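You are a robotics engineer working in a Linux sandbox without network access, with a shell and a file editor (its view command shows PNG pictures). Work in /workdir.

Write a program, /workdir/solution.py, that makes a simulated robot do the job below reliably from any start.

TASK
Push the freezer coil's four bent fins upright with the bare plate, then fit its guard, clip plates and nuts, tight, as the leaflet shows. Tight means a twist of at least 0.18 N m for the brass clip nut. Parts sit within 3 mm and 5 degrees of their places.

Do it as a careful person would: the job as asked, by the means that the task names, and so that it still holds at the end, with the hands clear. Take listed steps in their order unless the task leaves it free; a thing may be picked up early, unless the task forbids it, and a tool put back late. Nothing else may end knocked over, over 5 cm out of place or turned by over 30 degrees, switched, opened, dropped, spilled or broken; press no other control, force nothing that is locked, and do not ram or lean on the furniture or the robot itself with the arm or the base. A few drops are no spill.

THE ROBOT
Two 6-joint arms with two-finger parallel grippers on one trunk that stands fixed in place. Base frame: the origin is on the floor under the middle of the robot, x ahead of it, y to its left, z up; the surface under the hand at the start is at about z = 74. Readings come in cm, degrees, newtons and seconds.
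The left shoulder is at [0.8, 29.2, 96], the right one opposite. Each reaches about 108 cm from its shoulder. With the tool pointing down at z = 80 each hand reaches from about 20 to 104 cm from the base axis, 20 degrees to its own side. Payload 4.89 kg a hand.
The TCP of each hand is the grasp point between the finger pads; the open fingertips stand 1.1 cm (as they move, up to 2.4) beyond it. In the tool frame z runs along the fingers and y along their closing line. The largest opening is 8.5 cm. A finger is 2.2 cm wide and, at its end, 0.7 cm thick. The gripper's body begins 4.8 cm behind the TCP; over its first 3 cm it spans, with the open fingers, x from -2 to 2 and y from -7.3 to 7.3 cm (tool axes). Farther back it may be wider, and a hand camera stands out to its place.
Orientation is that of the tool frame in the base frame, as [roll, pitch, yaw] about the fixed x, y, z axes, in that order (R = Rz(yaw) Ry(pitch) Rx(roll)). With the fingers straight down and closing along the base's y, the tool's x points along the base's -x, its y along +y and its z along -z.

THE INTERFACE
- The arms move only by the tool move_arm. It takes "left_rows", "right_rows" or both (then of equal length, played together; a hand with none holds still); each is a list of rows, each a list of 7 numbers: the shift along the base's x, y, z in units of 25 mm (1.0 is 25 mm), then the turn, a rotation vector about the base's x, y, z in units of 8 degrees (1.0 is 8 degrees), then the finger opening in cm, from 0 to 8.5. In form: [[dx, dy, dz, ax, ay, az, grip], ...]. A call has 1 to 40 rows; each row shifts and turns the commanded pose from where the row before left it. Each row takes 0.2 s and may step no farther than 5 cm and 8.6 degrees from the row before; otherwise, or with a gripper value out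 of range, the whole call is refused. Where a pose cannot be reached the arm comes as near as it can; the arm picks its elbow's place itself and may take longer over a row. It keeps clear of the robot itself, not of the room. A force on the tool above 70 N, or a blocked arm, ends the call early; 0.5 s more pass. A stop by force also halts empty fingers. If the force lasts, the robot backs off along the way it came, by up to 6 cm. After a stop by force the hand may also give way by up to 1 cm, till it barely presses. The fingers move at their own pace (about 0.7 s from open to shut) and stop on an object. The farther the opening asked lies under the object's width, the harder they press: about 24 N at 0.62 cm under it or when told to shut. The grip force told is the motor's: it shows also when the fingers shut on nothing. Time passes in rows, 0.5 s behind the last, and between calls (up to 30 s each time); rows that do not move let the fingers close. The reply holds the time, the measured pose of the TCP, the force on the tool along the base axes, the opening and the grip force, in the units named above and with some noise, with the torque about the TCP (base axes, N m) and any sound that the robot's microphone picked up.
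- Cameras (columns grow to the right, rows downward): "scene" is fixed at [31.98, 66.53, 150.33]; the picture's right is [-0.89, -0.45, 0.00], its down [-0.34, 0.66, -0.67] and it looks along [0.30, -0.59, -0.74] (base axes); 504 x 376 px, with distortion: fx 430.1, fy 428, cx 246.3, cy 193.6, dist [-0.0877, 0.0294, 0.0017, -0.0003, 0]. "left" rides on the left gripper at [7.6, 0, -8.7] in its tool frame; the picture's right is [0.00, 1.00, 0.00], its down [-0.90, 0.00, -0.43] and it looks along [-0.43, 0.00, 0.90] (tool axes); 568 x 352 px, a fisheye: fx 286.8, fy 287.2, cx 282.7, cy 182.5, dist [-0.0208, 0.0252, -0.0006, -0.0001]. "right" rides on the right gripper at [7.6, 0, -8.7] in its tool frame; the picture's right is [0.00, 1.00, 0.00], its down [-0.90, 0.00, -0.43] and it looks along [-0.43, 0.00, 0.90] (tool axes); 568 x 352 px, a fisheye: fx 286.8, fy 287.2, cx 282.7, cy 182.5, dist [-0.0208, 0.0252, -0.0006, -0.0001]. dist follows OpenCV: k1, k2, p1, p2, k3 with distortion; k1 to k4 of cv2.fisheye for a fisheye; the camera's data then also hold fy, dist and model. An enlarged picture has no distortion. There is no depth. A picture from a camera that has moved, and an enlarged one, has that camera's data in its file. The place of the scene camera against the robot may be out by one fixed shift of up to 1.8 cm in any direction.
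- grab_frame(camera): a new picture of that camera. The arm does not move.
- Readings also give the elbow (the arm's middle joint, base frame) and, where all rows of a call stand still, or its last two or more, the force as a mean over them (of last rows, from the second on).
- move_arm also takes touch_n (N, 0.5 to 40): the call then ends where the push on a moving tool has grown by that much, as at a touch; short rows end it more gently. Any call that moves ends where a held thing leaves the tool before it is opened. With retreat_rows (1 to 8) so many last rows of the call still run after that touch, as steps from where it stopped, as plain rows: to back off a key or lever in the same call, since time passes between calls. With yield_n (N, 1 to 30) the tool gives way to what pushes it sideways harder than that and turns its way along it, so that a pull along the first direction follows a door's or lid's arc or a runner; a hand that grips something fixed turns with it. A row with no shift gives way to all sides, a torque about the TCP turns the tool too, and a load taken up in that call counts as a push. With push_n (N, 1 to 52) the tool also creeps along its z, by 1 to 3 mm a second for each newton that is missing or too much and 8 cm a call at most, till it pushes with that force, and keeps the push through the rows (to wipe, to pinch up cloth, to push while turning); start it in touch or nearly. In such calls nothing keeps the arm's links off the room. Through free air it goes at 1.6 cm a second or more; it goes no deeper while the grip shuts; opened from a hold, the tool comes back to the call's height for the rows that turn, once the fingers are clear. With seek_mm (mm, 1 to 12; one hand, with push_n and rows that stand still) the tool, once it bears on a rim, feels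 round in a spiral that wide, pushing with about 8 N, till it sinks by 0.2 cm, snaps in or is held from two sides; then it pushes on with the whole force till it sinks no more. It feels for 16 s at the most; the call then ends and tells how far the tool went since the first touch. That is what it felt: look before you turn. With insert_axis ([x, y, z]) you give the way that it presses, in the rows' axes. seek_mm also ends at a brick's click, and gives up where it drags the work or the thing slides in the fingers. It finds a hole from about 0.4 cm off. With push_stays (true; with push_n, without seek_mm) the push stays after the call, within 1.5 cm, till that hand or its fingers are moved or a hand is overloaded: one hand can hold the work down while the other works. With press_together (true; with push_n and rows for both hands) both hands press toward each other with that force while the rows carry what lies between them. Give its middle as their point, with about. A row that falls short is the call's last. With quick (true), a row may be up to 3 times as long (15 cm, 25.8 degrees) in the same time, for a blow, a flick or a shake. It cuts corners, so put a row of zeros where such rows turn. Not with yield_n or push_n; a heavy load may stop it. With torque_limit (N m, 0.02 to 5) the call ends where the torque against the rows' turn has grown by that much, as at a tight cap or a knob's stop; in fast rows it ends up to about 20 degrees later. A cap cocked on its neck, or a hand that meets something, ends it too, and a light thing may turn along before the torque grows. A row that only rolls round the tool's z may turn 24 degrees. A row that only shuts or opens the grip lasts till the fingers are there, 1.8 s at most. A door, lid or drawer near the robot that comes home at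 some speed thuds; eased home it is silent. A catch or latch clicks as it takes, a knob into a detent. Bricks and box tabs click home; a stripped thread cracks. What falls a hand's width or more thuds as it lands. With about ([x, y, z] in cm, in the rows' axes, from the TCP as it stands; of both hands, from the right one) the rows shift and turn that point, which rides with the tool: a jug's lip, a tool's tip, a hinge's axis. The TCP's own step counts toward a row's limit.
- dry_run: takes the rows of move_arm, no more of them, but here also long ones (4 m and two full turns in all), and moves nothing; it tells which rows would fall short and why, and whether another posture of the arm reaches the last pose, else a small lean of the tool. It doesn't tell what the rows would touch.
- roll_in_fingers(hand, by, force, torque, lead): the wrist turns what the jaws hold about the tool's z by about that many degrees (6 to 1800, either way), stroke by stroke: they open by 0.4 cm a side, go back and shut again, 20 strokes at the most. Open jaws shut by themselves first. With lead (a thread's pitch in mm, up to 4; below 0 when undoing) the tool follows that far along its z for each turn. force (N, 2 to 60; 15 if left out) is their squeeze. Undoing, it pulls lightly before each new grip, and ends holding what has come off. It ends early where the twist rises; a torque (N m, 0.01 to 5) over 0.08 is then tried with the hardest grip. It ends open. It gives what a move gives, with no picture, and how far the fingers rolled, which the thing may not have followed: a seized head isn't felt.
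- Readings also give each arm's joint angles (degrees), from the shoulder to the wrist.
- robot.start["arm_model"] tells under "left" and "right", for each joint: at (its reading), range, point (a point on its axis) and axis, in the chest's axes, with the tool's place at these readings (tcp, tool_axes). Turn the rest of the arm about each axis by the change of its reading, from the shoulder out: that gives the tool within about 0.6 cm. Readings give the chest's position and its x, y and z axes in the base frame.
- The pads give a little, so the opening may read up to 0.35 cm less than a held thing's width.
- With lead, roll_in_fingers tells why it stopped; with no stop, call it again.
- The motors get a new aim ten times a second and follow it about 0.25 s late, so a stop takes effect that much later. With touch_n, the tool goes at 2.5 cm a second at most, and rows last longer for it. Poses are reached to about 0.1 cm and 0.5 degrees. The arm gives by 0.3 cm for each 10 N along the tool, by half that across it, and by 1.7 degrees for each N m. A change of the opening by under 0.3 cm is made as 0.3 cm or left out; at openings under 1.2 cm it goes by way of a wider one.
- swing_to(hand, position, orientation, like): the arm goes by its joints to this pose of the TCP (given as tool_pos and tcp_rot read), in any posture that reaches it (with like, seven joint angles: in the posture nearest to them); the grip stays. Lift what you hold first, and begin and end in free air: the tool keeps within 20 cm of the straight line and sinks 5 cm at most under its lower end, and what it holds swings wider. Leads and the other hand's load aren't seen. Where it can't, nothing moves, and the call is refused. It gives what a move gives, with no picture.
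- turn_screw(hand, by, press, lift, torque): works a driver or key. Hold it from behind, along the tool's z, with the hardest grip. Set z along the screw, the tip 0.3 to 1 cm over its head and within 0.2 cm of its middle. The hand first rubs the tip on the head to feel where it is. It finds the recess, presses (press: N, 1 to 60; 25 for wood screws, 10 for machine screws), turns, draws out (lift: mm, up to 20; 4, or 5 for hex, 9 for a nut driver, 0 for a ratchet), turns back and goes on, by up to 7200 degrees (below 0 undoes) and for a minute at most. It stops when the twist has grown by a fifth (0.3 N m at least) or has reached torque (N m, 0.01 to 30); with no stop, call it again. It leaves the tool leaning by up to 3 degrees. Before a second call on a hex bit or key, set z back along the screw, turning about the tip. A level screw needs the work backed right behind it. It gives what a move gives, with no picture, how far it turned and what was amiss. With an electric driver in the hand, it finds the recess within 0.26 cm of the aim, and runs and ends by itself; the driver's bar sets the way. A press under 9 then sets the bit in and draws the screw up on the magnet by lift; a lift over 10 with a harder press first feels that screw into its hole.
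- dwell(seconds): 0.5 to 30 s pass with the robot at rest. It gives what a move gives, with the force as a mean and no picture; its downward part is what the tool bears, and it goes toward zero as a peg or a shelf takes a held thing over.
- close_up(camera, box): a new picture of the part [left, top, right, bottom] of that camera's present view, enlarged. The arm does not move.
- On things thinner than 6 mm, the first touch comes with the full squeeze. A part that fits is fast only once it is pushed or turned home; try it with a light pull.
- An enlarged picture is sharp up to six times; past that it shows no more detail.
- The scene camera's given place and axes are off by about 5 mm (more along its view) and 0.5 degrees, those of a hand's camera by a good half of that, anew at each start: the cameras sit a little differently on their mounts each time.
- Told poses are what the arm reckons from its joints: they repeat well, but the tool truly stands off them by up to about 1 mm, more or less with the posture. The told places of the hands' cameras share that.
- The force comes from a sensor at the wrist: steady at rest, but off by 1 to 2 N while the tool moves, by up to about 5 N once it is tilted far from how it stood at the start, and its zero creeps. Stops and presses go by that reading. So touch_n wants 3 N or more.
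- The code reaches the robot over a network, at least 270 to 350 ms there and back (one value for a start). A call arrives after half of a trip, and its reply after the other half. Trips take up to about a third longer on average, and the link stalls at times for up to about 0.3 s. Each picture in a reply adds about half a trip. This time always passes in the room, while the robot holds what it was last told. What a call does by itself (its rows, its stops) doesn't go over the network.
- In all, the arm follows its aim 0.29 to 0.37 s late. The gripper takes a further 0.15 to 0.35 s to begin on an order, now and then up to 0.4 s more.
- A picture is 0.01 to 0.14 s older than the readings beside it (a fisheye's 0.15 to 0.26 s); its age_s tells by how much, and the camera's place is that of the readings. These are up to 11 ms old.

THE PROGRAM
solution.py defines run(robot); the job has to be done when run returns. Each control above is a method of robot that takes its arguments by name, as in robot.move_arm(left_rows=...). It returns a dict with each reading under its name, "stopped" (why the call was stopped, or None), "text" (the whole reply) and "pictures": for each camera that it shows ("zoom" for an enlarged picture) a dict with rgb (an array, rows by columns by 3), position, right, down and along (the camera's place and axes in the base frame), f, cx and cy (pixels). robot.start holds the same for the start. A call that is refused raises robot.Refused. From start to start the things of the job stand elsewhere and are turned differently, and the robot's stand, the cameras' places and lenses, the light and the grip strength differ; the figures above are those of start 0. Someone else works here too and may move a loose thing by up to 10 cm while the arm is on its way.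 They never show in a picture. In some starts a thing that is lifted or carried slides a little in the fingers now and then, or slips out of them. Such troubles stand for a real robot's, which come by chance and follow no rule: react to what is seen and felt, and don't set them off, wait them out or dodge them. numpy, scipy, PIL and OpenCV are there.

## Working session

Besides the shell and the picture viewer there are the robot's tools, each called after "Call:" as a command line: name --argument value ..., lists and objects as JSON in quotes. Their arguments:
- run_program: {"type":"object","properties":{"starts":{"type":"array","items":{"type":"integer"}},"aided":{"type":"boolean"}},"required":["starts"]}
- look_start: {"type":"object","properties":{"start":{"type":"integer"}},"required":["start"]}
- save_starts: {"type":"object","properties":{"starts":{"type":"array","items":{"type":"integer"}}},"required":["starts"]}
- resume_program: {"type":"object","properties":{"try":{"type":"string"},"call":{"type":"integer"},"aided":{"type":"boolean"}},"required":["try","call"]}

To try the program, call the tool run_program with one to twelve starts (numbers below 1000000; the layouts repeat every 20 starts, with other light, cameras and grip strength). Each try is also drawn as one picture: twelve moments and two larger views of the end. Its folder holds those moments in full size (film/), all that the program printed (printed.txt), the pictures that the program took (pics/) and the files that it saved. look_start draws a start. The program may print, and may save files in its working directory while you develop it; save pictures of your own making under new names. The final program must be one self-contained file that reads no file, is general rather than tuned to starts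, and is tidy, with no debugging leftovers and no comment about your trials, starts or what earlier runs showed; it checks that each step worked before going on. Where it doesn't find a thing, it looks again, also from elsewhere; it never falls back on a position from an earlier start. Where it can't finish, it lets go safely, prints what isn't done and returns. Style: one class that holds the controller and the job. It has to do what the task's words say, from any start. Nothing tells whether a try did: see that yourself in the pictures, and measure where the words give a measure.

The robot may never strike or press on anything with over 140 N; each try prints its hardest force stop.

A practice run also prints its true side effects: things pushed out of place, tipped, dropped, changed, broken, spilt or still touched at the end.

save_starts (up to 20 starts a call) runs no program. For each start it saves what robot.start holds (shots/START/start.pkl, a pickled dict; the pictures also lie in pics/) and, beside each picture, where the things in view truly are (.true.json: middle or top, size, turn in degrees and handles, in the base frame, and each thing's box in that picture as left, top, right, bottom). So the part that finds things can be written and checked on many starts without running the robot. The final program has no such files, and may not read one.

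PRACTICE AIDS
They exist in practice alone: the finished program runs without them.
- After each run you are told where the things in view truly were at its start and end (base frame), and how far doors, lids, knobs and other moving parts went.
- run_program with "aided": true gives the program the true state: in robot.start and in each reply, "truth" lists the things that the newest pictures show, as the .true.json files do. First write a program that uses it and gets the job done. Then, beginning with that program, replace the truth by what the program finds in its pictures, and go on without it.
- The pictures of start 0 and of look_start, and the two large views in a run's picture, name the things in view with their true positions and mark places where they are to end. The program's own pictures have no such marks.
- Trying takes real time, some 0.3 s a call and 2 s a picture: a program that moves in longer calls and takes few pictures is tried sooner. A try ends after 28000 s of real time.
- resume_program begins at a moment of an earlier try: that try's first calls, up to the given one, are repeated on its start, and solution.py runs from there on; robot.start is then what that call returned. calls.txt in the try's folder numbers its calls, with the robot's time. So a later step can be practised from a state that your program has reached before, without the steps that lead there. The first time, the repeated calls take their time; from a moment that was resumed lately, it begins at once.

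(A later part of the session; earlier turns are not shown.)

Call:
run_program --starts '[107,115,117,123,125,114,106,119]'

```text
start 107: the program ran to its end; ended at 2402 s after 981 calls; force stops 0; side effects: none; picture: runs/025_start107/film.png
truly, at the start (base frame, cm): wire guard middle [43.3, 54.4, 76.2], turned 7.0 degrees; padded clip plate middle [51.3, -0.1, 78.0], turned 9.0 degrees; padded clip plate middle [52.6, -9.0, 78.0], turned 9.0 degrees; brass clip nut middle [33.9, -7.1, 75.7], turned 84.0 degrees; brass clip nut middle [28.0, 4.3, 75.3], turned 102.0 degrees; second bent freezer fin middle [49.0, 22.6, 80.7], turned to 22.0 degrees (shut 0.0, open 33.0); first bent freezer fin middle [39.9, 24.6, 80.7], turned to 22.0 degrees (shut 0.0, open 33.0); standing bare plate middle [38.3, -10.9, 82.1], turned 99.0 degrees; third bent freezer fin middle [42.1, 18.5, 80.7], turned to 22.0 degrees (shut 0.0, open 33.0); freezer coil middle [45.0, 20.7, 78.9], turned -81.0 degrees; fourth bent freezer fin middle [49.4, 16.0, 80.7], turned to 22.0 degrees (shut 0.0, open 33.0); green kit board middle [42.6, 20.3, 76.2], turned -81.0 degrees; freezer coil leaflet middle [73.2, 20.9, 87.3], turned -78.0 degrees; folded work shirt middle [54.1, -36.0, 76.9], turned -80.0 degrees; folded work shirt middle [55.7, -35.3, 74.9], turned -83.0 degrees
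truly, at the end (base frame, cm): wire guard middle [45.0, 20.7, 83.2], turned -81.0 degrees; padded clip plate middle [40.0, 32.4, 82.2], turned 9.0 degrees; padded clip plate middle [43.8, 7.9, 82.2], turned 8.0 degrees; brass clip nut middle [33.9, -7.1, 75.7], turned 84.0 degrees; brass clip nut middle [34.1, -1.2, 76.3], turned -81.0 degrees; standing bare plate middle [38.2, -10.9, 82.1], turned 99.0 degrees; short return bend middle [49.7, 75.7, 76.7], turned -81.0 degrees; folded work shirt middle [54.1, -36.0, 76.9], turned -80.0 degrees; short return bend middle [48.6, 83.2, 76.7], turned -81.0 degrees; short return bend middle [55.2, 76.5, 76.7], turned -81.0 degrees; folded work shirt middle [55.7, -35.3, 74.9], turned -83.0 degrees; short return bend middle [54.0, 84.1, 76.7], turned -81.0 degrees; tall crossover bend middle [60.0, 81.1, 77.6], turned -81.0 degrees; collared gas stub middle [65.9, 79.0, 77.4], turned 99.0 degrees; necked liquid stub middle [65.0, 84.9, 77.1], turned 99.0 degrees
truly, parts that move: second bent freezer fin turns from 0 (shut) to 33 (open) degrees: 22 at the start, 0.7 to 22 on the way, 0.7 at the end; first bent freezer fin turns from 0 (shut) to 33 (open) degrees: 22 at the start, 0 to 22 on the way, 0 at the end; third bent freezer fin turns from 0 (shut) to 33 (open) degrees: 22 at the start, -0.8 to 22 on the way, -0.8 at the end; fourth bent freezer fin turns from 0 (shut) to 33 (open) degrees: 22 at the start, -0.6 to 22 on the way, -0.6 at the end
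Mishap: a nut could not be stood upright.
Mishap: a nut could not be stood upright.
Mishap: a nut could not be stood upright.
Mishap: a nut could not be stood upright.
Mishap: the fingers met something on their way to the nut.
Mishap: a nut could not be stood upright.
Mishap: a nut could not be stood upright.
Mishap: a nut could not be stood upright.
Mishap: a nut could not be stood upright.
Not done: tightening the left nut; tightening the right nut.
981 2401.3

start 115: the program ran to its end; ended at 1260 s after 393 calls; force stops 0; side effects: none; picture: runs/025_start115/film.png
truly, at the start (base frame, cm): wire guard middle [52.1, 28.6, 76.2], turned 68.0 degrees; padded clip plate middle [72.2, -22.7, 78.0], turned 14.0 degrees; padded clip plate middle [74.4, -31.4, 78.0], turned 14.0 degrees; brass clip nut middle [72.6, -27.2, 75.7], turned -159.0 degrees; brass clip nut middle [46.7, -9.3, 75.3], turned -80.0 degrees; first bent freezer fin middle [58.7, 1.0, 80.7], turned to 22.0 degrees (shut 0.0, open 33.0); standing bare plate middle [60.2, -34.6, 82.1], turned 104.0 degrees; third bent freezer fin middle [61.4, -4.9, 80.7], turned to 22.0 degrees (shut 0.0, open 33.0); second bent freezer fin middle [68.0, -0.2, 80.7], turned to 22.0 degrees (shut 0.0, open 33.0); freezer coil middle [64.2, -2.5, 78.9], turned -76.0 degrees; fourth bent freezer fin middle [68.9, -6.8, 80.7], turned to 22.0 degrees (shut 0.0, open 33.0); green kit board middle [61.8, -3.1, 76.2], turned -76.0 degrees; freezer coil leaflet middle [88.4, 2.0, 87.3], turned -79.0 degrees
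truly, at the end (base frame, cm): wire guard middle [64.1, -2.5, 83.2], turned -76.0 degrees; padded clip plate middle [58.2, 8.8, 82.2], turned 13.0 degrees; padded clip plate middle [64.0, -15.3, 82.2], turned 13.0 degrees; brass clip nut middle [61.2, -16.0, 82.9], turned -143.0 degrees; brass clip nut middle [55.3, 8.1, 82.9], turned -153.0 degrees; standing bare plate middle [60.3, -34.5, 82.1], turned 104.0 degrees; short return bend middle [64.0, 52.7, 76.7], turned -76.0 degrees; short return bend middle [62.2, 60.1, 76.7], turned -76.0 degrees; short return bend middle [69.4, 54.0, 76.7], turned -76.0 degrees
truly, parts that move: first bent freezer fin turns from 0 (shut) to 33 (open) degrees: 22 at the start, 0 to 22 on the way, 0 at the end; third bent freezer fin turns from 0 (shut) to 33 (open) degrees: 22 at the start, -0.2 to 22 on the way, -0.2 at the end; second bent freezer fin turns from 0 (shut) to 33 (open) degrees: 22 at the start, -0.3 to 22 on the way, -0.3 at the end; fourth bent freezer fin turns from 0 (shut) to 33 (open) degrees: 22 at the start, -0.3 to 22 on the way, -0.3 at the end
The job is done.
393 1260.3

start 117: the program ran to its end; ended at 1323 s after 429 calls; force stops 0; side effects: none; picture: runs/025_start117/film.png
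truly, at the start (base frame, cm): wire guard middle [41.9, 31.8, 76.2], turned 8.0 degrees; padded clip plate middle [54.0, -15.0, 78.0], turned 8.0 degrees; padded clip plate middle [55.2, -24.0, 78.0], turned 8.0 degrees; brass clip nut middle [47.2, -21.2, 75.7], turned 94.0 degrees; brass clip nut middle [65.8, -23.6, 75.3], turned 101.0 degrees; second bent freezer fin middle [52.1, 7.7, 80.7], turned to 22.0 degrees (shut 0.0, open 33.0); fourth bent freezer fin middle [52.3, 1.1, 80.7], turned to 22.0 degrees (shut 0.0, open 33.0); first bent freezer fin middle [43.0, 9.9, 80.7], turned to 22.0 degrees (shut 0.0, open 33.0); third bent freezer fin middle [45.1, 3.7, 80.7], turned to 22.0 degrees (shut 0.0, open 33.0); freezer coil middle [48.1, 5.8, 78.9], turned -82.0 degrees; freezer coil leaflet middle [74.9, 8.5, 87.3], turned -72.0 degrees; green kit board middle [45.6, 5.5, 76.2], turned -82.0 degrees; folded work shirt middle [56.3, -51.0, 76.9], turned -81.0 degrees; folded work shirt middle [57.9, -50.2, 74.9], turned -83.0 degrees; standing bare plate middle [40.8, -25.6, 82.1], turned 98.0 degrees; blue work shirt middle [96.7, -28.9, 77.5], its own corners (two of the hem, then the upper outer ends) [[97.8, -14.7, 74.2], [99.8, -36.9, 74.1], [103.2, -28.9, 74.2], [94.7, -20.4, 77.9]], the middle of its top edge [101.1, -24.9, 76.6], 15% lying open
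truly, at the end (base frame, cm): wire guard middle [48.0, 5.9, 83.2], turned -82.0 degrees; padded clip plate middle [43.2, 17.6, 82.2], turned 8.0 degrees; padded clip plate middle [46.5, -6.9, 82.2], turned 9.0 degrees; brass clip nut middle [40.3, 17.2, 82.9], turned 9.0 degrees; brass clip nut middle [43.7, -7.3, 82.9], turned 161.0 degrees; standing bare plate middle [40.7, -25.7, 82.1], turned 98.0 degrees; short return bend middle [53.6, 60.8, 76.7], turned -82.0 degrees; folded work shirt middle [56.3, -51.0, 76.9], turned -81.0 degrees; short return bend middle [52.5, 68.3, 76.7], turned -82.0 degrees; short return bend middle [59.0, 61.6, 76.7], turned -82.0 degrees; folded work shirt middle [57.9, -50.2, 74.9], turned -83.0 degrees; short return bend middle [58.0, 69.1, 76.7], turned -82.0 degrees; tall crossover bend middle [63.9, 66.1, 77.6], turned -82.0 degrees
truly, parts that move: second bent freezer fin turns from 0 (shut) to 33 (open) degrees: 22 at the start, -0.4 to 22 on the way, -0.4 at the end; fourth bent freezer fin turns from 0 (shut) to 33 (open) degrees: 22 at the start, 2.1 to 22 on the way, 2.1 at the end; first bent freezer fin turns from 0 (shut) to 33 (open) degrees: 22 at the start, 2.1 to 22 on the way, 2.1 at the end; third bent freezer fin turns from 0 (shut) to 33 (open) degrees: 22 at the start, 0 to 22 on the way, 0 at the end
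Mishap: the fingers missed the nut.
The job is done.
429 1322.6

start 123: the program ran to its end; ended at 1308 s after 400 calls; force stops 0; side effects: none; picture: runs/025_start123/film.png
truly, at the start (base frame, cm): wire guard middle [70.3, 33.4, 76.2], turned 82.0 degrees; padded clip plate middle [76.3, -21.5, 78.0], turned 4.0 degrees; padded clip plate middle [76.8, -30.5, 78.0], turned 4.0 degrees; brass clip nut middle [68.4, -26.9, 75.7], turned -3.0 degrees; brass clip nut middle [61.6, -34.7, 75.7], turned 48.0 degrees; first bent freezer fin middle [67.2, 4.2, 80.7], turned to 22.0 degrees (shut 0.0, open 33.0); standing bare plate middle [62.4, -31.1, 82.1], turned 94.0 degrees; third bent freezer fin middle [68.8, -2.1, 80.7], turned to 22.0 degrees (shut 0.0, open 33.0); second bent freezer fin middle [76.1, 1.4, 80.7], turned to 22.0 degrees (shut 0.0, open 33.0); freezer coil middle [71.9, -0.2, 78.9], turned -86.0 degrees; fourth bent freezer fin middle [75.8, -5.3, 80.7], turned to 22.0 degrees (shut 0.0, open 33.0); green kit board middle [69.4, -0.4, 76.2], turned -86.0 degrees; folded work shirt middle [75.9, -57.5, 76.9], turned -85.0 degrees
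truly, at the end (base frame, cm): wire guard middle [71.9, -0.2, 83.2], turned -86.0 degrees; padded clip plate middle [68.0, 11.9, 82.2], turned 3.0 degrees; padded clip plate middle [69.5, -12.8, 82.2], turned 3.0 degrees; brass clip nut middle [65.1, 11.8, 82.9], turned 151.0 degrees; brass clip nut middle [66.6, -13.0, 82.9], turned -166.0 degrees; standing bare plate middle [62.3, -31.1, 82.1], turned 94.0 degrees
truly, parts that move: first bent freezer fin turns from 0 (shut) to 33 (open) degrees: 22 at the start, -0.4 to 22 on the way, -0.4 at the end; third bent freezer fin turns from 0 (shut) to 33 (open) degrees: 22 at the start, 0 to 22 on the way, -0 at the end; second bent freezer fin turns from 0 (shut) to 33 (open) degrees: 22 at the start, -0.4 to 22 on the way, -0.4 at the end; fourth bent freezer fin turns from 0 (shut) to 33 (open) degrees: 22 at the start, 0.1 to 22 on the way, 0.1 at the end
The job is done.
400 1307.3

start 125: the program ran to its end; ended at 1405 s after 429 calls; force stops 0; side effects: none; picture: runs/025_start125/film.png
truly, at the start (base frame, cm): wire guard middle [57.8, 27.4, 76.2], turned -7.0 degrees; padded clip plate middle [57.3, -21.0, 78.0], turned -7.0 degrees; padded clip plate middle [56.2, -29.9, 78.0], turned -7.0 degrees; brass clip nut middle [39.7, 6.0, 75.2], turned 72.0 degrees; brass clip nut middle [39.2, -22.6, 75.7], turned -117.0 degrees; first bent freezer fin middle [53.2, 5.9, 80.7], turned to 22.0 degrees (shut 0.0, open 33.0); second bent freezer fin middle [61.4, 1.5, 80.7], turned to 22.0 degrees (shut 0.0, open 33.0); third bent freezer fin middle [53.6, -0.5, 80.7], turned to 22.0 degrees (shut 0.0, open 33.0); freezer coil middle [57.0, 0.7, 78.9], turned -97.0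 degrees; fourth bent freezer fin middle [59.8, -5.0, 80.7], turned to 22.0 degrees (shut 0.0, open 33.0); standing bare plate middle [41.8, -27.8, 82.1], turned 83.0 degrees; folded work shirt middle [50.2, -56.3, 76.9], turned -96.0 degrees; green kit board middle [54.5, 1.0, 76.2], turned -97.0 degrees; folded work shirt middle [52.0, -56.0, 74.9], turned -99.0 degrees; freezer coil leaflet middle [84.5, -0.2, 87.3], turned -95.0 degrees; blue work shirt middle [95.0, -45.4, 77.5], its own corners (two of the hem, then the upper outer ends) [[99.7, -32.1, 74.2], [95.8, -54.0, 74.1], [101.2, -47.1, 74.2], [95.3, -36.7, 77.9]], the middle of its top edge [100.2, -42.7, 76.6], 15% lying open
truly, at the end (base frame, cm): wire guard middle [57.0, 0.7, 83.2], turned -97.0 degrees; padded clip plate middle [55.3, 13.3, 82.2], turned -7.0 degrees; padded clip plate middle [52.3, -11.2, 82.2], turned -7.0 degrees; brass clip nut middle [52.4, 13.7, 82.9], turned -47.0 degrees; brass clip nut middle [49.4, -10.9, 82.9], turned 165.0 degrees; standing bare plate middle [41.7, -27.8, 82.1], turned 83.0 degrees; folded work shirt middle [50.2, -56.3, 76.9], turned -96.0 degrees; folded work shirt middle [52.0, -56.0, 74.9], turned -99.0 degrees
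truly, parts that move: first bent freezer fin turns from 0 (shut) to 33 (open) degrees: 22 at the start, -0.5 to 22 on the way, -0.5 at the end; second bent freezer fin turns from 0 (shut) to 33 (open) degrees: 22 at the start, -0.2 to 22 on the way, -0.2 at the end; third bent freezer fin turns from 0 (shut) to 33 (open) degrees: 22 at the start, -0 to 22 on the way, -0 at the end; fourth bent freezer fin turns from 0 (shut) to 33 (open) degrees: 22 at the start, 0.1 to 22 on the way, 0.1 at the end
The job is done.
429 1404.7

start 114: the program ran to its end; ended at 1358 s after 432 calls; force stops 0; side effects: none; picture: runs/025_start114/film.png
truly, at the start (base frame, cm): wire guard middle [81.9, 31.7, 76.2], turned -171.0 degrees; padded clip plate middle [75.1, -25.7, 78.0], turned -11.0 degrees; padded clip plate middle [73.4, -34.6, 78.0], turned -11.0 degrees; brass clip nut middle [59.8, -8.9, 75.7], turned 24.0 degrees; brass clip nut middle [54.6, -21.7, 75.2], turned 95.0 degrees; standing bare plate middle [59.3, -31.5, 82.1], turned 79.0 degrees; first bent freezer fin middle [72.8, 1.4, 80.7], turned to 22.0 degrees (shut 0.0, open 33.0); freezer coil middle [76.3, -4.0, 78.9], turned -101.0 degrees; second bent freezer fin middle [80.7, -3.6, 80.7], turned to 22.0 degrees (shut 0.0, open 33.0); green kit board middle [73.8, -3.6, 76.2], turned -101.0 degrees; fourth bent freezer fin middle [78.7, -9.9, 80.7], turned to 22.0 degrees (shut 0.0, open 33.0)
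truly, at the end (base frame, cm): wire guard middle [76.2, -4.0, 83.2], turned 79.0 degrees; padded clip plate middle [75.4, 8.7, 82.2], turned -10.0 degrees; padded clip plate middle [70.8, -15.7, 82.2], turned -11.0 degrees; brass clip nut middle [72.5, 9.2, 82.9], turned -8.0 degrees; brass clip nut middle [67.9, -15.1, 82.9], turned 91.0 degrees; standing bare plate middle [59.2, -31.4, 82.1], turned 79.0 degrees; folded work shirt middle [65.7, -60.5, 76.9], turned -100.0 degrees; folded work shirt middle [67.5, -60.3, 74.9], turned -102.0 degrees
truly, parts that move: first bent freezer fin turns from 0 (shut) to 33 (open) degrees: 22 at the start, -1.1 to 22 on the way, -1.1 at the end; second bent freezer fin turns from 0 (shut) to 33 (open) degrees: 22 at the start, 1 to 22 on the way, 1 at the end; fourth bent freezer fin turns from 0 (shut) to 33 (open) degrees: 22 at the start, 0.1 to 22 on the way, 0.1 at the end; third bent freezer fin turns from 0 (shut) to 33 (open) degrees: 22 at the start, 0.2 to 22 on the way, 0.2 at the end
The job is done.
432 1357.8

start 106: the program ran to its end; ended at 1276 s after 406 calls; force stops 0; side effects: none; picture: runs/025_start106/film.png
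truly, at the start (base frame, cm): wire guard middle [51.2, 27.9, 76.2], turned 12.0 degrees; padded clip plate middle [66.4, -18.1, 78.0], turned 12.0 degrees; padded clip plate middle [68.2, -26.9, 78.0], turned 12.0 degrees; brass clip nut middle [70.4, -22.4, 75.7], turned 13.0 degrees; brass clip nut middle [78.6, -27.2, 75.0], turned -130.0 degrees; standing bare plate middle [54.0, -29.5, 82.1], turned 102.0 degrees; second bent freezer fin middle [63.0, 4.5, 80.7], turned to 22.0 degrees (shut 0.0, open 33.0); first bent freezer fin middle [53.8, 6.0, 80.7], turned to 22.0 degrees (shut 0.0, open 33.0); third bent freezer fin middle [56.2, 0.0, 80.7], turned to 22.0 degrees (shut 0.0, open 33.0); freezer coil middle [59.1, 2.4, 78.9], turned -78.0 degrees; fourth bent freezer fin middle [63.6, -2.1, 80.7], turned to 22.0 degrees (shut 0.0, open 33.0); green kit board middle [56.6, 1.8, 76.2], turned -78.0 degrees; freezer coil leaflet middle [84.8, 3.4, 87.3], turned -84.0 degrees; folded work shirt middle [71.1, -53.8, 76.9], turned -77.0 degrees; folded work shirt middle [72.7, -52.9, 74.9], turned -80.0 degrees
truly, at the end (base frame, cm): wire guard middle [59.1, 2.3, 83.2], turned -78.0 degrees; padded clip plate middle [53.5, 13.9, 82.2], turned 11.0 degrees; padded clip plate middle [58.5, -10.4, 82.2], turned 12.0 degrees; brass clip nut middle [50.6, 13.2, 82.9], turned 49.0 degrees; brass clip nut middle [55.6, -11.0, 82.9], turned -65.0 degrees; standing bare plate middle [53.9, -29.6, 82.1], turned 102.0 degrees; short return bend middle [60.9, 57.6, 76.7], turned -78.0 degrees; short return bend middle [59.4, 65.0, 76.7], turned -78.0 degrees; short return bend middle [66.3, 58.7, 76.7], turned -78.0 degrees; short return bend middle [64.8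, 66.1, 76.7], turned -78.0 degrees
truly, parts that move: second bent freezer fin turns from 0 (shut) to 33 (open) degrees: 22 at the start, -0.3 to 22 on the way, -0.3 at the end; first bent freezer fin turns from 0 (shut) to 33 (open) degrees: 22 at the start, -0.4 to 22 on the way, -0.4 at the end; third bent freezer fin turns from 0 (shut) to 33 (open) degrees: 22 at the start, -0 to 22 on the way, -0 at the end; fourth bent freezer fin turns from 0 (shut) to 33 (open) degrees: 22 at the start, 0 to 22 on the way, 0 at the end
The job is done.
406 1276.2

start 119: the program ran to its end; ended at 1718 s after 631 calls; force stops 0; side effects: none; picture: runs/025_start119/film.png
truly, at the start (base frame, cm): wire guard middle [51.7, 26.5, 76.2], turned 10.0 degrees; padded clip plate middle [65.5, -19.9, 78.0], turned 10.0 degrees; padded clip plate middle [67.0, -28.8, 78.0], turned 10.0 degrees; brass clip nut middle [83.8, -19.8, 74.8], turned -166.0 degrees; brass clip nut middle [44.1, -4.5, 75.7], turned 178.0 degrees; second bent freezer fin middle [62.7, 2.7, 80.7], turned to 22.0 degrees (shut 0.0, open 33.0); first bent freezer fin middle [53.6, 4.6, 80.7], turned to 22.0 degrees (shut 0.0, open 33.0); standing bare plate middle [52.7, -31.0, 82.1], turned 100.0 degrees; third bent freezer fin middle [55.9, -1.5, 80.7], turned to 22.0 degrees (shut 0.0, open 33.0); freezer coil middle [58.8, 0.7, 78.9], turned -80.0 degrees; fourth bent freezer fin middle [63.2, -3.9, 80.7], turned to 22.0 degrees (shut 0.0, open 33.0); freezer coil leaflet middle [83.9, 9.9, 87.3], turned -87.0 degrees; green kit board middle [56.3, 0.3, 76.2], turned -80.0 degrees; folded work shirt middle [69.1, -55.8, 76.9], turned -79.0 degrees; folded work shirt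 middle [70.7, -54.9, 74.9], turned -81.0 degrees
truly, at the end (base frame, cm): wire guard middle [58.7, 0.8, 83.2], turned -80.0 degrees; padded clip plate middle [53.4, 12.3, 82.2], turned 10.0 degrees; padded clip plate middle [57.8, -12.0, 82.2], turned 10.0 degrees; brass clip nut middle [54.9, -12.6, 82.9], turned 97.0 degrees; brass clip nut middle [50.5, 11.9, 82.9], turned 148.0 degrees; standing bare plate middle [52.8, -31.0, 82.1], turned 100.0 degrees; short return bend middle [62.2, 55.9, 76.7], turned -80.0 degrees; short return bend middle [60.9, 63.3, 76.7], turned -80.0 degrees; short return bend middle [67.6, 56.8, 76.7], turned -80.0 degrees; folded work shirt middle [69.1, -55.8, 76.9], turned -79.0 degrees
truly, parts that move: second bent freezer fin turns from 0 (shut) to 33 (open) degrees: 22 at the start, -0.1 to 22 on the way, -0.1 at the end; first bent freezer fin turns from 0 (shut) to 33 (open) degrees: 22 at the start, -0.2 to 22 on the way, -0.2 at the end; third bent freezer fin turns from 0 (shut) to 33 (open) degrees: 22 at the start, -0.1 to 22 on the way, -0.1 at the end; fourth bent freezer fin turns from 0 (shut) to 33 (open) degrees: 22 at the start, -0.1 to 22 on the way, -0.1 at the end
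Mishap: a part slipped out of the fingers.
Mishap: a part slipped out of the fingers.
The job is done.
631 1718.3
```

```bash
cd /workdir && grep -E " plan " runs/025_start107/log.txt | cut -c1-210 | head -6; echo; grep -E " plan |MISHAP" runs/025_start117/log.txt | cut -c1-210;  echo; grep -E " plan |MISHAP|REGRIP|CHECKP|s take |s short|locate" runs/025_start119/log.txt | cut -c1-130; grep -c REGRIP runs/025*/log.txt; grep -h "s short" runs/025*/log.txt | awk '{printf "%.2f ",$4}'
```

```text
302 748s plan 8.68 tilt 94.41574136299427 at [-19.65 -13.53  -6.61] grasp z [ 0.08 -0.03 -1.  ] -169.4115758272214 (array([-0., -0., -1.]), np.float64(8.830657659087974))
318 792s plan 8.09 tilt 90.04916014139029 at [-14.   -20.06  -5.63] grasp z [ 0.   -0.03 -1.  ] 8.013141735348007 (array([-0., -0., -1.]), np.float64(8.830657659087974))
334 832s plan 8.1 tilt 90.94615144343965 at [-13.97 -19.99  -5.7 ] grasp z [-0.02  0.04 -1.  ] 8.783791133661042 (array([-0., -0., -1.]), np.float64(8.830657659087974))
350 872s plan 8.1 tilt 89.97412923010809 at [-14.   -19.45  -5.58] grasp z [-0.01  0.04 -1.  ] 8.97943074487997 (array([-0., -0., -1.]), np.float64(8.830657659087974))
381 943s plan 8.09 tilt 90.20889839251188 at [-14.12 -19.88  -5.67] grasp z [-0.01  0.04 -1.  ] 9.275929497421313 (array([-0., -0., -1.]), np.float64(8.865149449773504))
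397 983s plan 8.09 tilt 89.89419754631447 at [-13.98 -20.16  -5.62] grasp z [ 0.01 -0.03 -1.  ] 8.72363578170891 (array([-0., -0., -1.]), np.float64(8.865149449773504))

279 683s plan -1.42 tilt 4.894141535208213e-05 at [ -4.57 -26.69  -5.85] grasp z [ 0.  0. -1.] 80.00000000978824 False
328 935s plan 7.5 tilt 87.66665623416493 at [ 13.85 -31.53  -6.62] grasp z [-0.72 -0.18 -0.67] 11.6131921994502 (array([ 0.57,  0.3 , -0.77]), np.float64(28.064749287546682))
334 956s MISHAP the fingers missed the nut
352 993s plan 10.26 tilt 87.51262771457338 at [ 19.82 -29.73  -6.71] grasp z [-0.45 -0.12 -0.89] 21.62601860018134 (array([ 0.76,  0.41, -0.5 ]), np.float64(28.064130527821415))
370 1042s plan -1.49 tilt 0.00040472022827552393 at [  0.1  -12.28   1.84] grasp z [ 0.  0. -1.] 29.999999907555555 False

27 48s CHECKPOINT 1
49 92s CHECKPOINT 2
101 245s REGRIP
265 604s REGRIP
309 708s CHECKPOINT 3
322 742s locate guard [(0.92, [-2.5, 26.6, -6.8], 0), (0.91, [-2.5, 26.6, -6.8], 0), (0.73, [-2.5, 23.8, -6.8], 0), (0.71, [-2.5, 
322 742s take guard cost 0.1 hold [0.  0.  2.9] [ 0.  0. 90.] place [0.   0.   0.14]
339 784s short 0.021938345768483285
344 796s CHECKPOINT 4
357 830s locate clip plate [(0.94, [3.0, -30.6, -3.8], 0), (0.91, [3.0, -21.6, -3.8], 0), (0.44, [2.1, -21.6, -3.8], 1), (0.29, [-
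357 830s take clip plate cost 0.9 hold [3.35 0.   2.25] [0. 0. 0.] place [-6.15 12.41  0.  ]
365 851s MISHAP a part slipped out of the fingers
382 890s locate clip plate [(0.97, [3.0, -30.5, -3.8], 0), (0.96, [3.0, -21.6, -3.8], 0), (0.3, [4.1, -11.2, -0.2], 3), (0.28, [5.
382 890s take clip plate cost 0.9 hold [3.35 0.   2.25] [0. 0. 0.] place [-6.15 12.41  0.  ]
402 933s short 0.09347929292957712
407 942s CHECKPOINT 5
418 967s locate clip plate [(0.93, [3.0, -30.5, -3.8], 0), (0.23, [10.0, -29.2, -7.5], 10), (0.22, [-13.2, -24.2, 10.7], 3), (0.21
418 967s take clip plate cost 0.9 hold [3.35 0.   2.25] [0. 0. 0.] place [ -6.15 -12.41   0.  ]
428 992s MISHAP a part slipped out of the fingers
445 1029s locate clip plate [(0.89, [2.7, -29.0, -4.0], 26), (0.88, [2.7, -29.0, -4.0], 26), (0.3, [10.0, -29.1, -7.6], 13), (0.29
445 1029s take clip plate cost 1.3 hold [3.35 0.   2.25] [0. 0. 0.] place [ -6.15 -12.41   0.  ]
465 1074s short -0.0011774157448389824
470 1082s CHECKPOINT 6
493 1124s plan -1.5 tilt 4.483734373103699e-05 at [-15.28  -2.62  -5.8 ] grasp z [ 0.  0. -1.] 30.000000008360786 False
524 1340s CHECKPOINT 7
555 1398s plan 4.41 tilt 0.00018605410538416985 at [ 21.05 -24.69  -6.67] grasp z [-0.09  0.49 -0.87] 100.00000000261083 (array([ 
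572 1444s plan -1.5 tilt 0.00016581462393568577 at [  0.06 -12.37   1.9 ] grasp z [ 0.  0. -1.] 19.99999993683283 False
602 1646s CHECKPOINT 8
runs/025_start106/log.txt:0
runs/025_start107/log.txt:1
runs/025_start114/log.txt:0
runs/025_start115/log.txt:0
runs/025_start117/log.txt:0
runs/025_start119/log.txt:2
runs/025_start123/log.txt:0
runs/025_start125/log.txt:0
0.08 -0.01 -0.01 0.07 0.02 0.02 0.07 -0.05 -0.01 0.07 -0.02 0.03 0.08 0.03 0.07 0.02 0.09 -0.00 0.08 0.02 -0.02 0.06 0.00 0.01 
```

```bash
cd /workdir; wc -l dev/*.py; cat dev/build.sh; cat /tmp/full.py; cat dev/p1_head.py
```

```text
   60 dev/ba.py
   39 dev/base.py
   97 dev/hook.py
   15 dev/mont.py
   53 dev/off.py
  247 dev/p1_head.py
  195 dev/p2_motion.py
  296 dev/p3_vision.py
   48 dev/p4_coil.py
  166 dev/p5_fins.py
   70 dev/p6_parts.py
  216 dev/p7_nuts.py
   42 dev/p8_job.py
    8 dev/truth.py
   70 dev/vis.py
 1622 total
#!/bin/bash
# usage: build.sh experiment.py [checkpoint file]
cd /workdir
{ cat dev/p[0-9]_*.py dev/hook.py; if [ -n "$2" ]; then echo "SAVED='$(cat $2)'"; else echo "SAVED=None"; fi; cat $1; } > solution.py
python3 -m py_compile solution.py

def run(robot): dev_run(robot)
"""Straightens a freezer coil's fins, then fits its guard, clip plates and nuts.

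Lengths are in cm and angles in degrees. Poses are 4 x 4 matrices. Things are found by
matching their outlines in the pictures of the hand cameras.
"""
from contextlib import suppress
from itertools import product, takewhile
from types import SimpleNamespace

import cv2
import numpy as np
from numpy.linalg import inv, norm
from scipy.ndimage import gaussian_filter1d
from scipy.optimize import least_squares
from scipy.spatial.distance import directed_hausdorff
from scipy.spatial.transform import Rotation


def frame(x=0.0, y=0.0, z=0.0, yaw=0.0, pitch=0.0, roll=0.0):
    pose = np.eye(4)
    pose[:3, :3] = Rotation.from_euler("xyz", [roll, pitch, yaw], degrees=True).as_matrix()
    pose[:3, 3] = x, y, z
    return pose


def nudge(step):
    """The pose made of a shift and a rotation vector."""
    pose = np.eye(4)
    pose[:3, :3] = cv2.Rodrigues(np.radians(step[3:6]))[0]
    pose[:3, 3] = step[:3]
    return pose


def carry(pose, points):
    return np.asarray(points, float) @ pose[:3, :3].T + pose[:3, 3]


def turn_of(pose):
    return Rotation.from_matrix(pose[:3, :3]).as_rotvec(degrees=True)


def yaw_of(pose):
    return np.degrees(np.arctan2(-pose[0, 1], pose[1, 1]))


def tilt_of(pose):
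    return np.degrees(np.arccos(np.clip(pose[2, 2], -1, 1)))


def wrap(angle):
    return (angle + 180) % 360 - 180


def outline(*paths, piece=1.0, wire=0.0):
    """Short pieces along paths, a row each: start, end, and the wire's width (0 for an edge)."""
    rows = []
    for path in paths:
        for start, end in zip(path, path[1:]):
            count = max(1, round(norm(np.subtract(end, start)) / piece))
            stops = np.linspace(start, end, count + 1)
            rows += [[*a, *b, wire] for a, b in zip(stops, stops[1:])]
    return np.array(rows)


def rectangle(x, y):
    return [(-x, -y, 0), (x, -y, 0), (x, y, 0), (-x, y, 0), (-x, -y, 0)]


def ring(radius, z, sides=24):
    angles = np.linspace(0, 2 * np.pi, sides + 1)
    return [(radius * np.cos(a), radius * np.sin(a), z) for a in angles]


def frame_along(edge):
    """The pose in the middle of an edge whose x runs along it."""
    x, y, z = np.subtract(edge[1], edge[0])
    return frame(*np.mean(edge, 0), np.degrees(np.arctan2(y, x)), np.degrees(np.arctan2(-z, np.hypot(x, y))))


def fingertip_hold(lean, turn):
    """A hold from above that leans about the closing line, the fingers' lowest corners at the origin."""
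    return frame(pitch=lean) @ frame(-1.1 * np.sign(lean), 0, 2.22, turn) @ DOWN


def release_pose(place, hold):
    """The tool pose for letting a part go at a place, with the fingertips above the guard's wires."""
    tips = carry(place @ hold, [(-1.1, 0, 2.22), (1.1, 0, 2.22)])[:, 2].min()
    return frame(z=max(0, place[2, 3] + 0.35 - tips)) @ place @ hold


def corners(pose, model, margin=1.0):
    """Points round an outline, to frame it in a picture."""
    ends = model[:, :6].reshape(-1, 3)
    return carry(pose, list(product(*np.linspace(ends.min(0) - margin, ends.max(0) + margin, 3).T)))


def sample(image, pixels):
    flat = pixels.reshape(-1, pixels.shape[-2], 2).astype(np.float32)
    values = [cv2.remap(image, rows, None, cv2.INTER_LINEAR, borderMode=cv2.BORDER_REPLICATE)
              for rows in np.array_split(flat, 1 + len(flat) // 30000)]
    return np.vstack(values).reshape(*pixels.shape[:-1], -1)


DOWN = np.diag([-1.0, 1.0, -1.0, 1.0])
CAMERA = np.array([7.6, 0.0, -8.7])
SEARCH_DISTANCE = 38.0
SIDES = {"left": 1, "right": -1}
OTHER = {"left": "right", "right": "left"}
ARM_BASES = {"left": np.array([6.0, 42.0, 96.0]), "right": np.array([6.0, -42.0, 96.0])}
ARM_REACH = 81.2

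# Balls (x, y, z, radius) round the hand, in the tool frame; a finger's y counts from its pad.
FINGER_BALLS = np.array([(x, 0.35, z, 0.5) for x in (-0.75, 0, 0.75) for z in (2.1, 1.2)]
                        + [(x, 0.65, z, 0.85) for x in (-0.5, 0.5) for z in (0, -1.2)]
                        + [(x, y, z, 1.1) for x in (-1.1, 1.1)
                           for y, z in ((1.6, -2.2), (2.7, -2.6), (3.2, -4.1), (3.7, -5.7), (4.2, -7.3))])
BODY_BALLS = np.array([(0, y, z, 2.7) for y in (-2.4, 0, 2.4) for z in (-6.6, -9)]
                      + [(0, 0, z, 4.6) for z in (-13, -17, -21)]
                      + [(-4.2, 0, -10, 3), (5, 0, -11, 2.5), (8.1, 0, -9.9, 3)])

# The coil's frame lies in the top of its flanges, x along the fins and away from the robot.
FLANGE_HEIGHT = 81.9
FIN_TOP = -0.35
BOARD_TOP = -7.03
BENCH_TOP = -7.9
FLANGES = outline(*[[(-10.75, s * 8.13, 0), (10.75, s * 8.13, 0), (10.75, s * 15.15, 0),
                     (-10.75, s * 15.15, 0), (-10.75, s * 8.13, 0)] for s in (1, -1)], piece=1.2)
FINS = outline(*[[(-8, y, FIN_TOP), (8, y, FIN_TOP)] for y in (-7, -6, -4, -3, -1, 0, 2, 3, 4, 6, 7)],
               piece=2.7, wire=0.07)
COIL = np.vstack([FLANGES, FINS])
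FLAP = outline([(-2.4, 0, FIN_TOP), (2.4, 0, FIN_TOP)], piece=0.6, wire=0.07)
# Each bent flap: its middle along the fin, the fin's place, and the side that it leans to.
FLAPS = ((-4.45, 5, -1), (4.25, 1, 1), (-3.25, -2, 1), (3.55, -5, -1))
STUDS = (frame(-6.15, 12.41), frame(-6.15, -12.41))
STANDS = (frame(0, -21.5, -4.1), frame(0, -30.5, -4.1))
SLOT = frame(-11.5, -30.5, -3.45)
SLOT_DEPTH = 3.55
HOLDER = outline(rectangle(3.0, 1.4), rectangle(2.11, 0.14), piece=0.5)

# Boxes round what stands on the bench, in the coil's frame: lowest corner, highest corner, weight.
FIXED_BOXES = [(-23, -90, -20, 70, 90, BENCH_TOP, 1),
               (-17, -36, -8, 12, 36, BOARD_TOP, 1),
               (-10.75, -15.15, -8, 10.75, 15.15, 0.4, 1),                              # the coil
               *[(-6.5, y - 0.3, 0, -5.8, y + 0.3, 1.8, 1) for y in (12.4, -12.4)],     # its studs
               *[(-4.45, y - 1, -8, 10.5, y + 1, -3.8, 1) for y in (-21.5, -30.5)],     # the clip plates' stands
               (-14.5, -31.9, -8, -8.5, -29.1, -3.45, 1),                               # the bare plate's holder
               (-30, -90, -8, 30, -41, -4, 1),                                          # the shirts
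               *[(14 + 0.36 * h, y, -8, 40, 29, h - 3.5, weight)                        # the leaflet and its margin
                 for y, weight in ((-19, 1), (-27, 0.1)) for h in range(0, 23, 2)]]
STANDING_PLATE_BOX = (-13.8, -30.8, -8, -9.2, -29.8, 7.4, 1)
GUARD_TAB_BOX = (-2.3, -0.3, 0, 2.3, 0.3, 2.7, 1)

# A loose part has an outline, some long edges to seek it by, plain points on its faces, holds with a
# cost each, a depth by which the fingers go beyond a hold where they are free to, its doubt in the
# fingers (as in CoilFitter.fit), and lookouts in the coil's frame.

# The guard's frame lies in the middle of its wires, z towards its tab.
GUARD = SimpleNamespace(
    name="guard", hand="left", width=0.4, opening=2.4, depth=0, steepest=50, doubt=(0.2, 0.5, 0.5, 3, 1, 1),
    outline=outline(*[[(x, -9.25, 0), (x, 9.25, 0)] for x in np.linspace(-8.55, 8.55, 7)],
                    *[[(-8.55, y, 0), (8.55, y, 0)] for y in (-9.25, -3.55, 3.55, 9.25)],
                    *[[(-1.2, s * 9.25, 0), (-1.2, s * 13.57, 0), (1.2, s * 13.57, 0), (1.2, s * 9.25, 0)]
                      for s in (1, -1)], piece=1.4, wire=0.28),
    edges=[[(8.55, -9.25, 0), (8.55, 9.25, 0)], [(-8.55, 9.25, 0), (8.55, 9.25, 0)]],
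    plain=[],
    holds=[(frame(z=2.9, yaw=turn) @ DOWN, 0) for turn in (90, -90)],
    lookouts=[(0, 31), (0, 12), (0, 46), (-12, 31), (14, 36), (0, -8)])
GUARD_SEAT = frame(z=0.14)

# A clip plate's frame lies under its hole, x towards its bridge.
CLIP = SimpleNamespace(
    name="clip plate", hand="right", width=4.4, opening=5.6, depth=0.6, steepest=70, doubt=(0.3, 0.1, 0.3, 1, 4, 1),
    outline=outline(*[[(-4.17, 0, 0.1), (-4.17, s * 1.61, 0.1), (-3.78, s * 2, 0.1), (2.7, s * 2, 0.1)] for s in (1, -1)],
                    *[[(2.75, s * 2.21, 0.1), (3.5, s * 2.21, 0.48), (8.7, s * 2.21, 0.48)] for s in (1, -1)],
                    [(9.3, -2.21, 0.1), (10.2, -2.21, 0.1), (10.2, 2.21, 0.1), (9.3, 2.21, 0.1)],
                    *[[(x, -2, 0.6), (x, 2, 0.6)] for x in (3.7, 8.5)], ring(0.4, 0.1, 6), piece=0.7),
    edges=[[(start, s * y, z), (end, s * y, z)]
           for start, end, y, z in ((-3.8, 2.7, 2, 0.1), (3.5, 8.7, 2.2, 0.5)) for s in (1, -1)],
    plain=[(x, y, 0.1 + 0.5 * (x > 3)) for x in (-3.2, -2.2, -1.2, 1.2, 2, 5, 6.2, 7.6) for y in (-1.3, 0, 1.3)],
    holds=[(frame(x + 0.95 * (lean != 0), 0, 0.03) @ fingertip_hold(lean, turn), abs(lean) / 12 + x / 4)
           for x in (3.35, 5.2, 7.0) for lean in (0, -15, 15, -30, 30) for turn in (0, 180)],
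    lookouts=[(3, -26), (0, -8), (0, 10), (-12, -22), (5, -40), (-14, 0), (0, 26), (16, -26)])
CLIP_RESTS = [frame(6, -26, -4.1, turn) @ frame(-3) for turn in (90, -90)]

# The bare plate's frame lies in its tip, z along it; its bridge stands out towards y.
BRIDGE_RISE = 0.38
BLADE_HOLD = frame(0, BRIDGE_RISE, 11.1) @ DOWN
# Its tip is carried so low that it cannot slide all the way out of the fingers.
BLADE_CLEARANCE = 0.9
BLADE_SPOT = frame(-2, 12.6)
BLADE_ROUTE = [frame(x, y, BLADE_CLEARANCE) for x, y in ((-11.5, -21), (-2, -15.8), (-2, 12.6))]
PLATE_RIM = outline([(-2, 0, 7.3), (-2, 0, 0.38), (-1.62, 0, 0), (1.62, 0, 0), (2, 0, 0.38), (2, 0, 7.3)],
                    *[[(s * 2.22, BRIDGE_RISE, 8.5), (s * 2.22, BRIDGE_RISE, 12.7)] for s in (1, -1)],
                    [(-2.22, 0, 13.4), (-2.22, 0, 14.35), (2.22, 0, 14.35), (2.22, 0, 13.4)], piece=0.6)
PLATE_CREASES = outline(*[[(-1.5, y, z), (1.5, y, z)] for y, z in ((0, 7.6), (BRIDGE_RISE, 8.35))], piece=0.6)
BARE_PLATE = SimpleNamespace(
    name="bare plate", hand="right", width=0.2, opening=2.0, depth=0, steepest=180, doubt=(0.1, 0.6, 0.3, 4, 1, 1),
    outline=np.vstack([PLATE_RIM, PLATE_CREASES]),
    edges=[[(s * x, y, start), (s * x, y, end)]
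           for start, end, x, y in ((0.4, 7.6, 2, 0), (8.3, 12.8, 2.2, BRIDGE_RISE)) for s in (1, -1)],
    plain=[(x, BRIDGE_RISE * (z > 8), z) for z in (2.5, 3.5, 4.5, 5.5, 6.5, 9.4, 10.6, 11.8) for x in (-1.2, 0, 1.2)],
    lookouts=[(-8, -26), (-3, -8), (-3, 10), (-3, 26), (-8, -42), (8, -26)])
# The same plate where it has fallen over, to be taken by its edges from either face.
FALLEN_PLATE = SimpleNamespace(**{**vars(BARE_PLATE), "width": 4.15, "opening": 5.6, "depth": 1.4}, holds=[
    (frame(0, y, z, face, -90) @ fingertip_hold(lean, turn), turn / 180 + z / 10)
    for face, y, places in ((-90, 0, (8.6, 11.8)), (90, 0.3, (6.6, 9.5, 13.4))) for z in places
    for lean in (-30, -15, 0, 15, 30, 45, 60) for turn in (0, 180)])
PLATE_RESTS = [frame(-1.5, -4, 0.05, 0, 0, 90), frame(-1.5, -4, 0.45, 180, 0, -90)]

# A nut's frame lies in the middle of its head, z away from its collar.
NUT_FOOT = 1.1
NUT = SimpleNamespace(
    name="nut", hand="right", width=2.7, opening=4.0, depth=0, doubt=(0.3, 0.1, 0.3, 1, 5, 0.01),
    outline=outline(ring(1.25, 0.6), ring(0.335, 0.6, 12), piece=0.3),
    lookouts=[(-15, -4), (-13, -24), (5, -29), (17, -26), (-15, 14), (-2, -8), (-2, 10), (-8, -42), (10, -42), (0, 27)])
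NUT_BACK = outline(ring(1.25, -0.6), ring(0.335, -NUT_FOOT, 12), piece=0.3)
NUT_HULL = np.vstack([ring(1.25, 0.6), ring(1.35, 0.5), ring(1.35, -0.5), ring(1.25, -0.6), ring(0.775, -NUT_FOOT)])
NUT_SEAT = frame(z=0.1 + NUT_FOOT)
NUT_GAP = 0.33  # a nut that is seen higher above its seat than this is not home
NUT_REST = frame(0, -12.41, 0.62 + NUT_FOOT)
NUT_SIDE_REST = frame(-14, -20, BOARD_TOP + 1.35, pitch=90)
NUT_TORQUES = (0.3,) * 5 + (0.23,) * 3  # N m; the lower one is for fingers too weak for the higher


class Unfinished(Exception):
    """A step that could not be done."""


class CoilFitter:
    def __init__(self, robot):
        self.robot = robot
        self.state = dict(robot.start)
        self.lens = {hand: robot.start["pictures"][hand] for hand in SIDES}
        self.aim = {hand: self.tool(hand) for hand in SIDES}
        self.grip = {hand: 8.5 for hand in SIDES}
        self.mount = {hand: np.eye(4) for hand in SIDES}
        self.coil = {}           # the coil's pose, as each arm reckons it
        self.bias = {}           # how a single view from above differs from that
        self.cast = np.zeros(3)  # the right camera's colour cast
        self.boxes = set(FIXED_BOXES)
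        self.part = None         # the part in the fingers,
        self.held = None         # its pose in the tool frame,
        self.origin = None       # and where it was taken from
        self.lost = []           # where a part last left the fingers, in the coil's frame
        self.missed = []         # grasps that did not work
        self.bent = list(FLAPS)
        self.tight = set()
```

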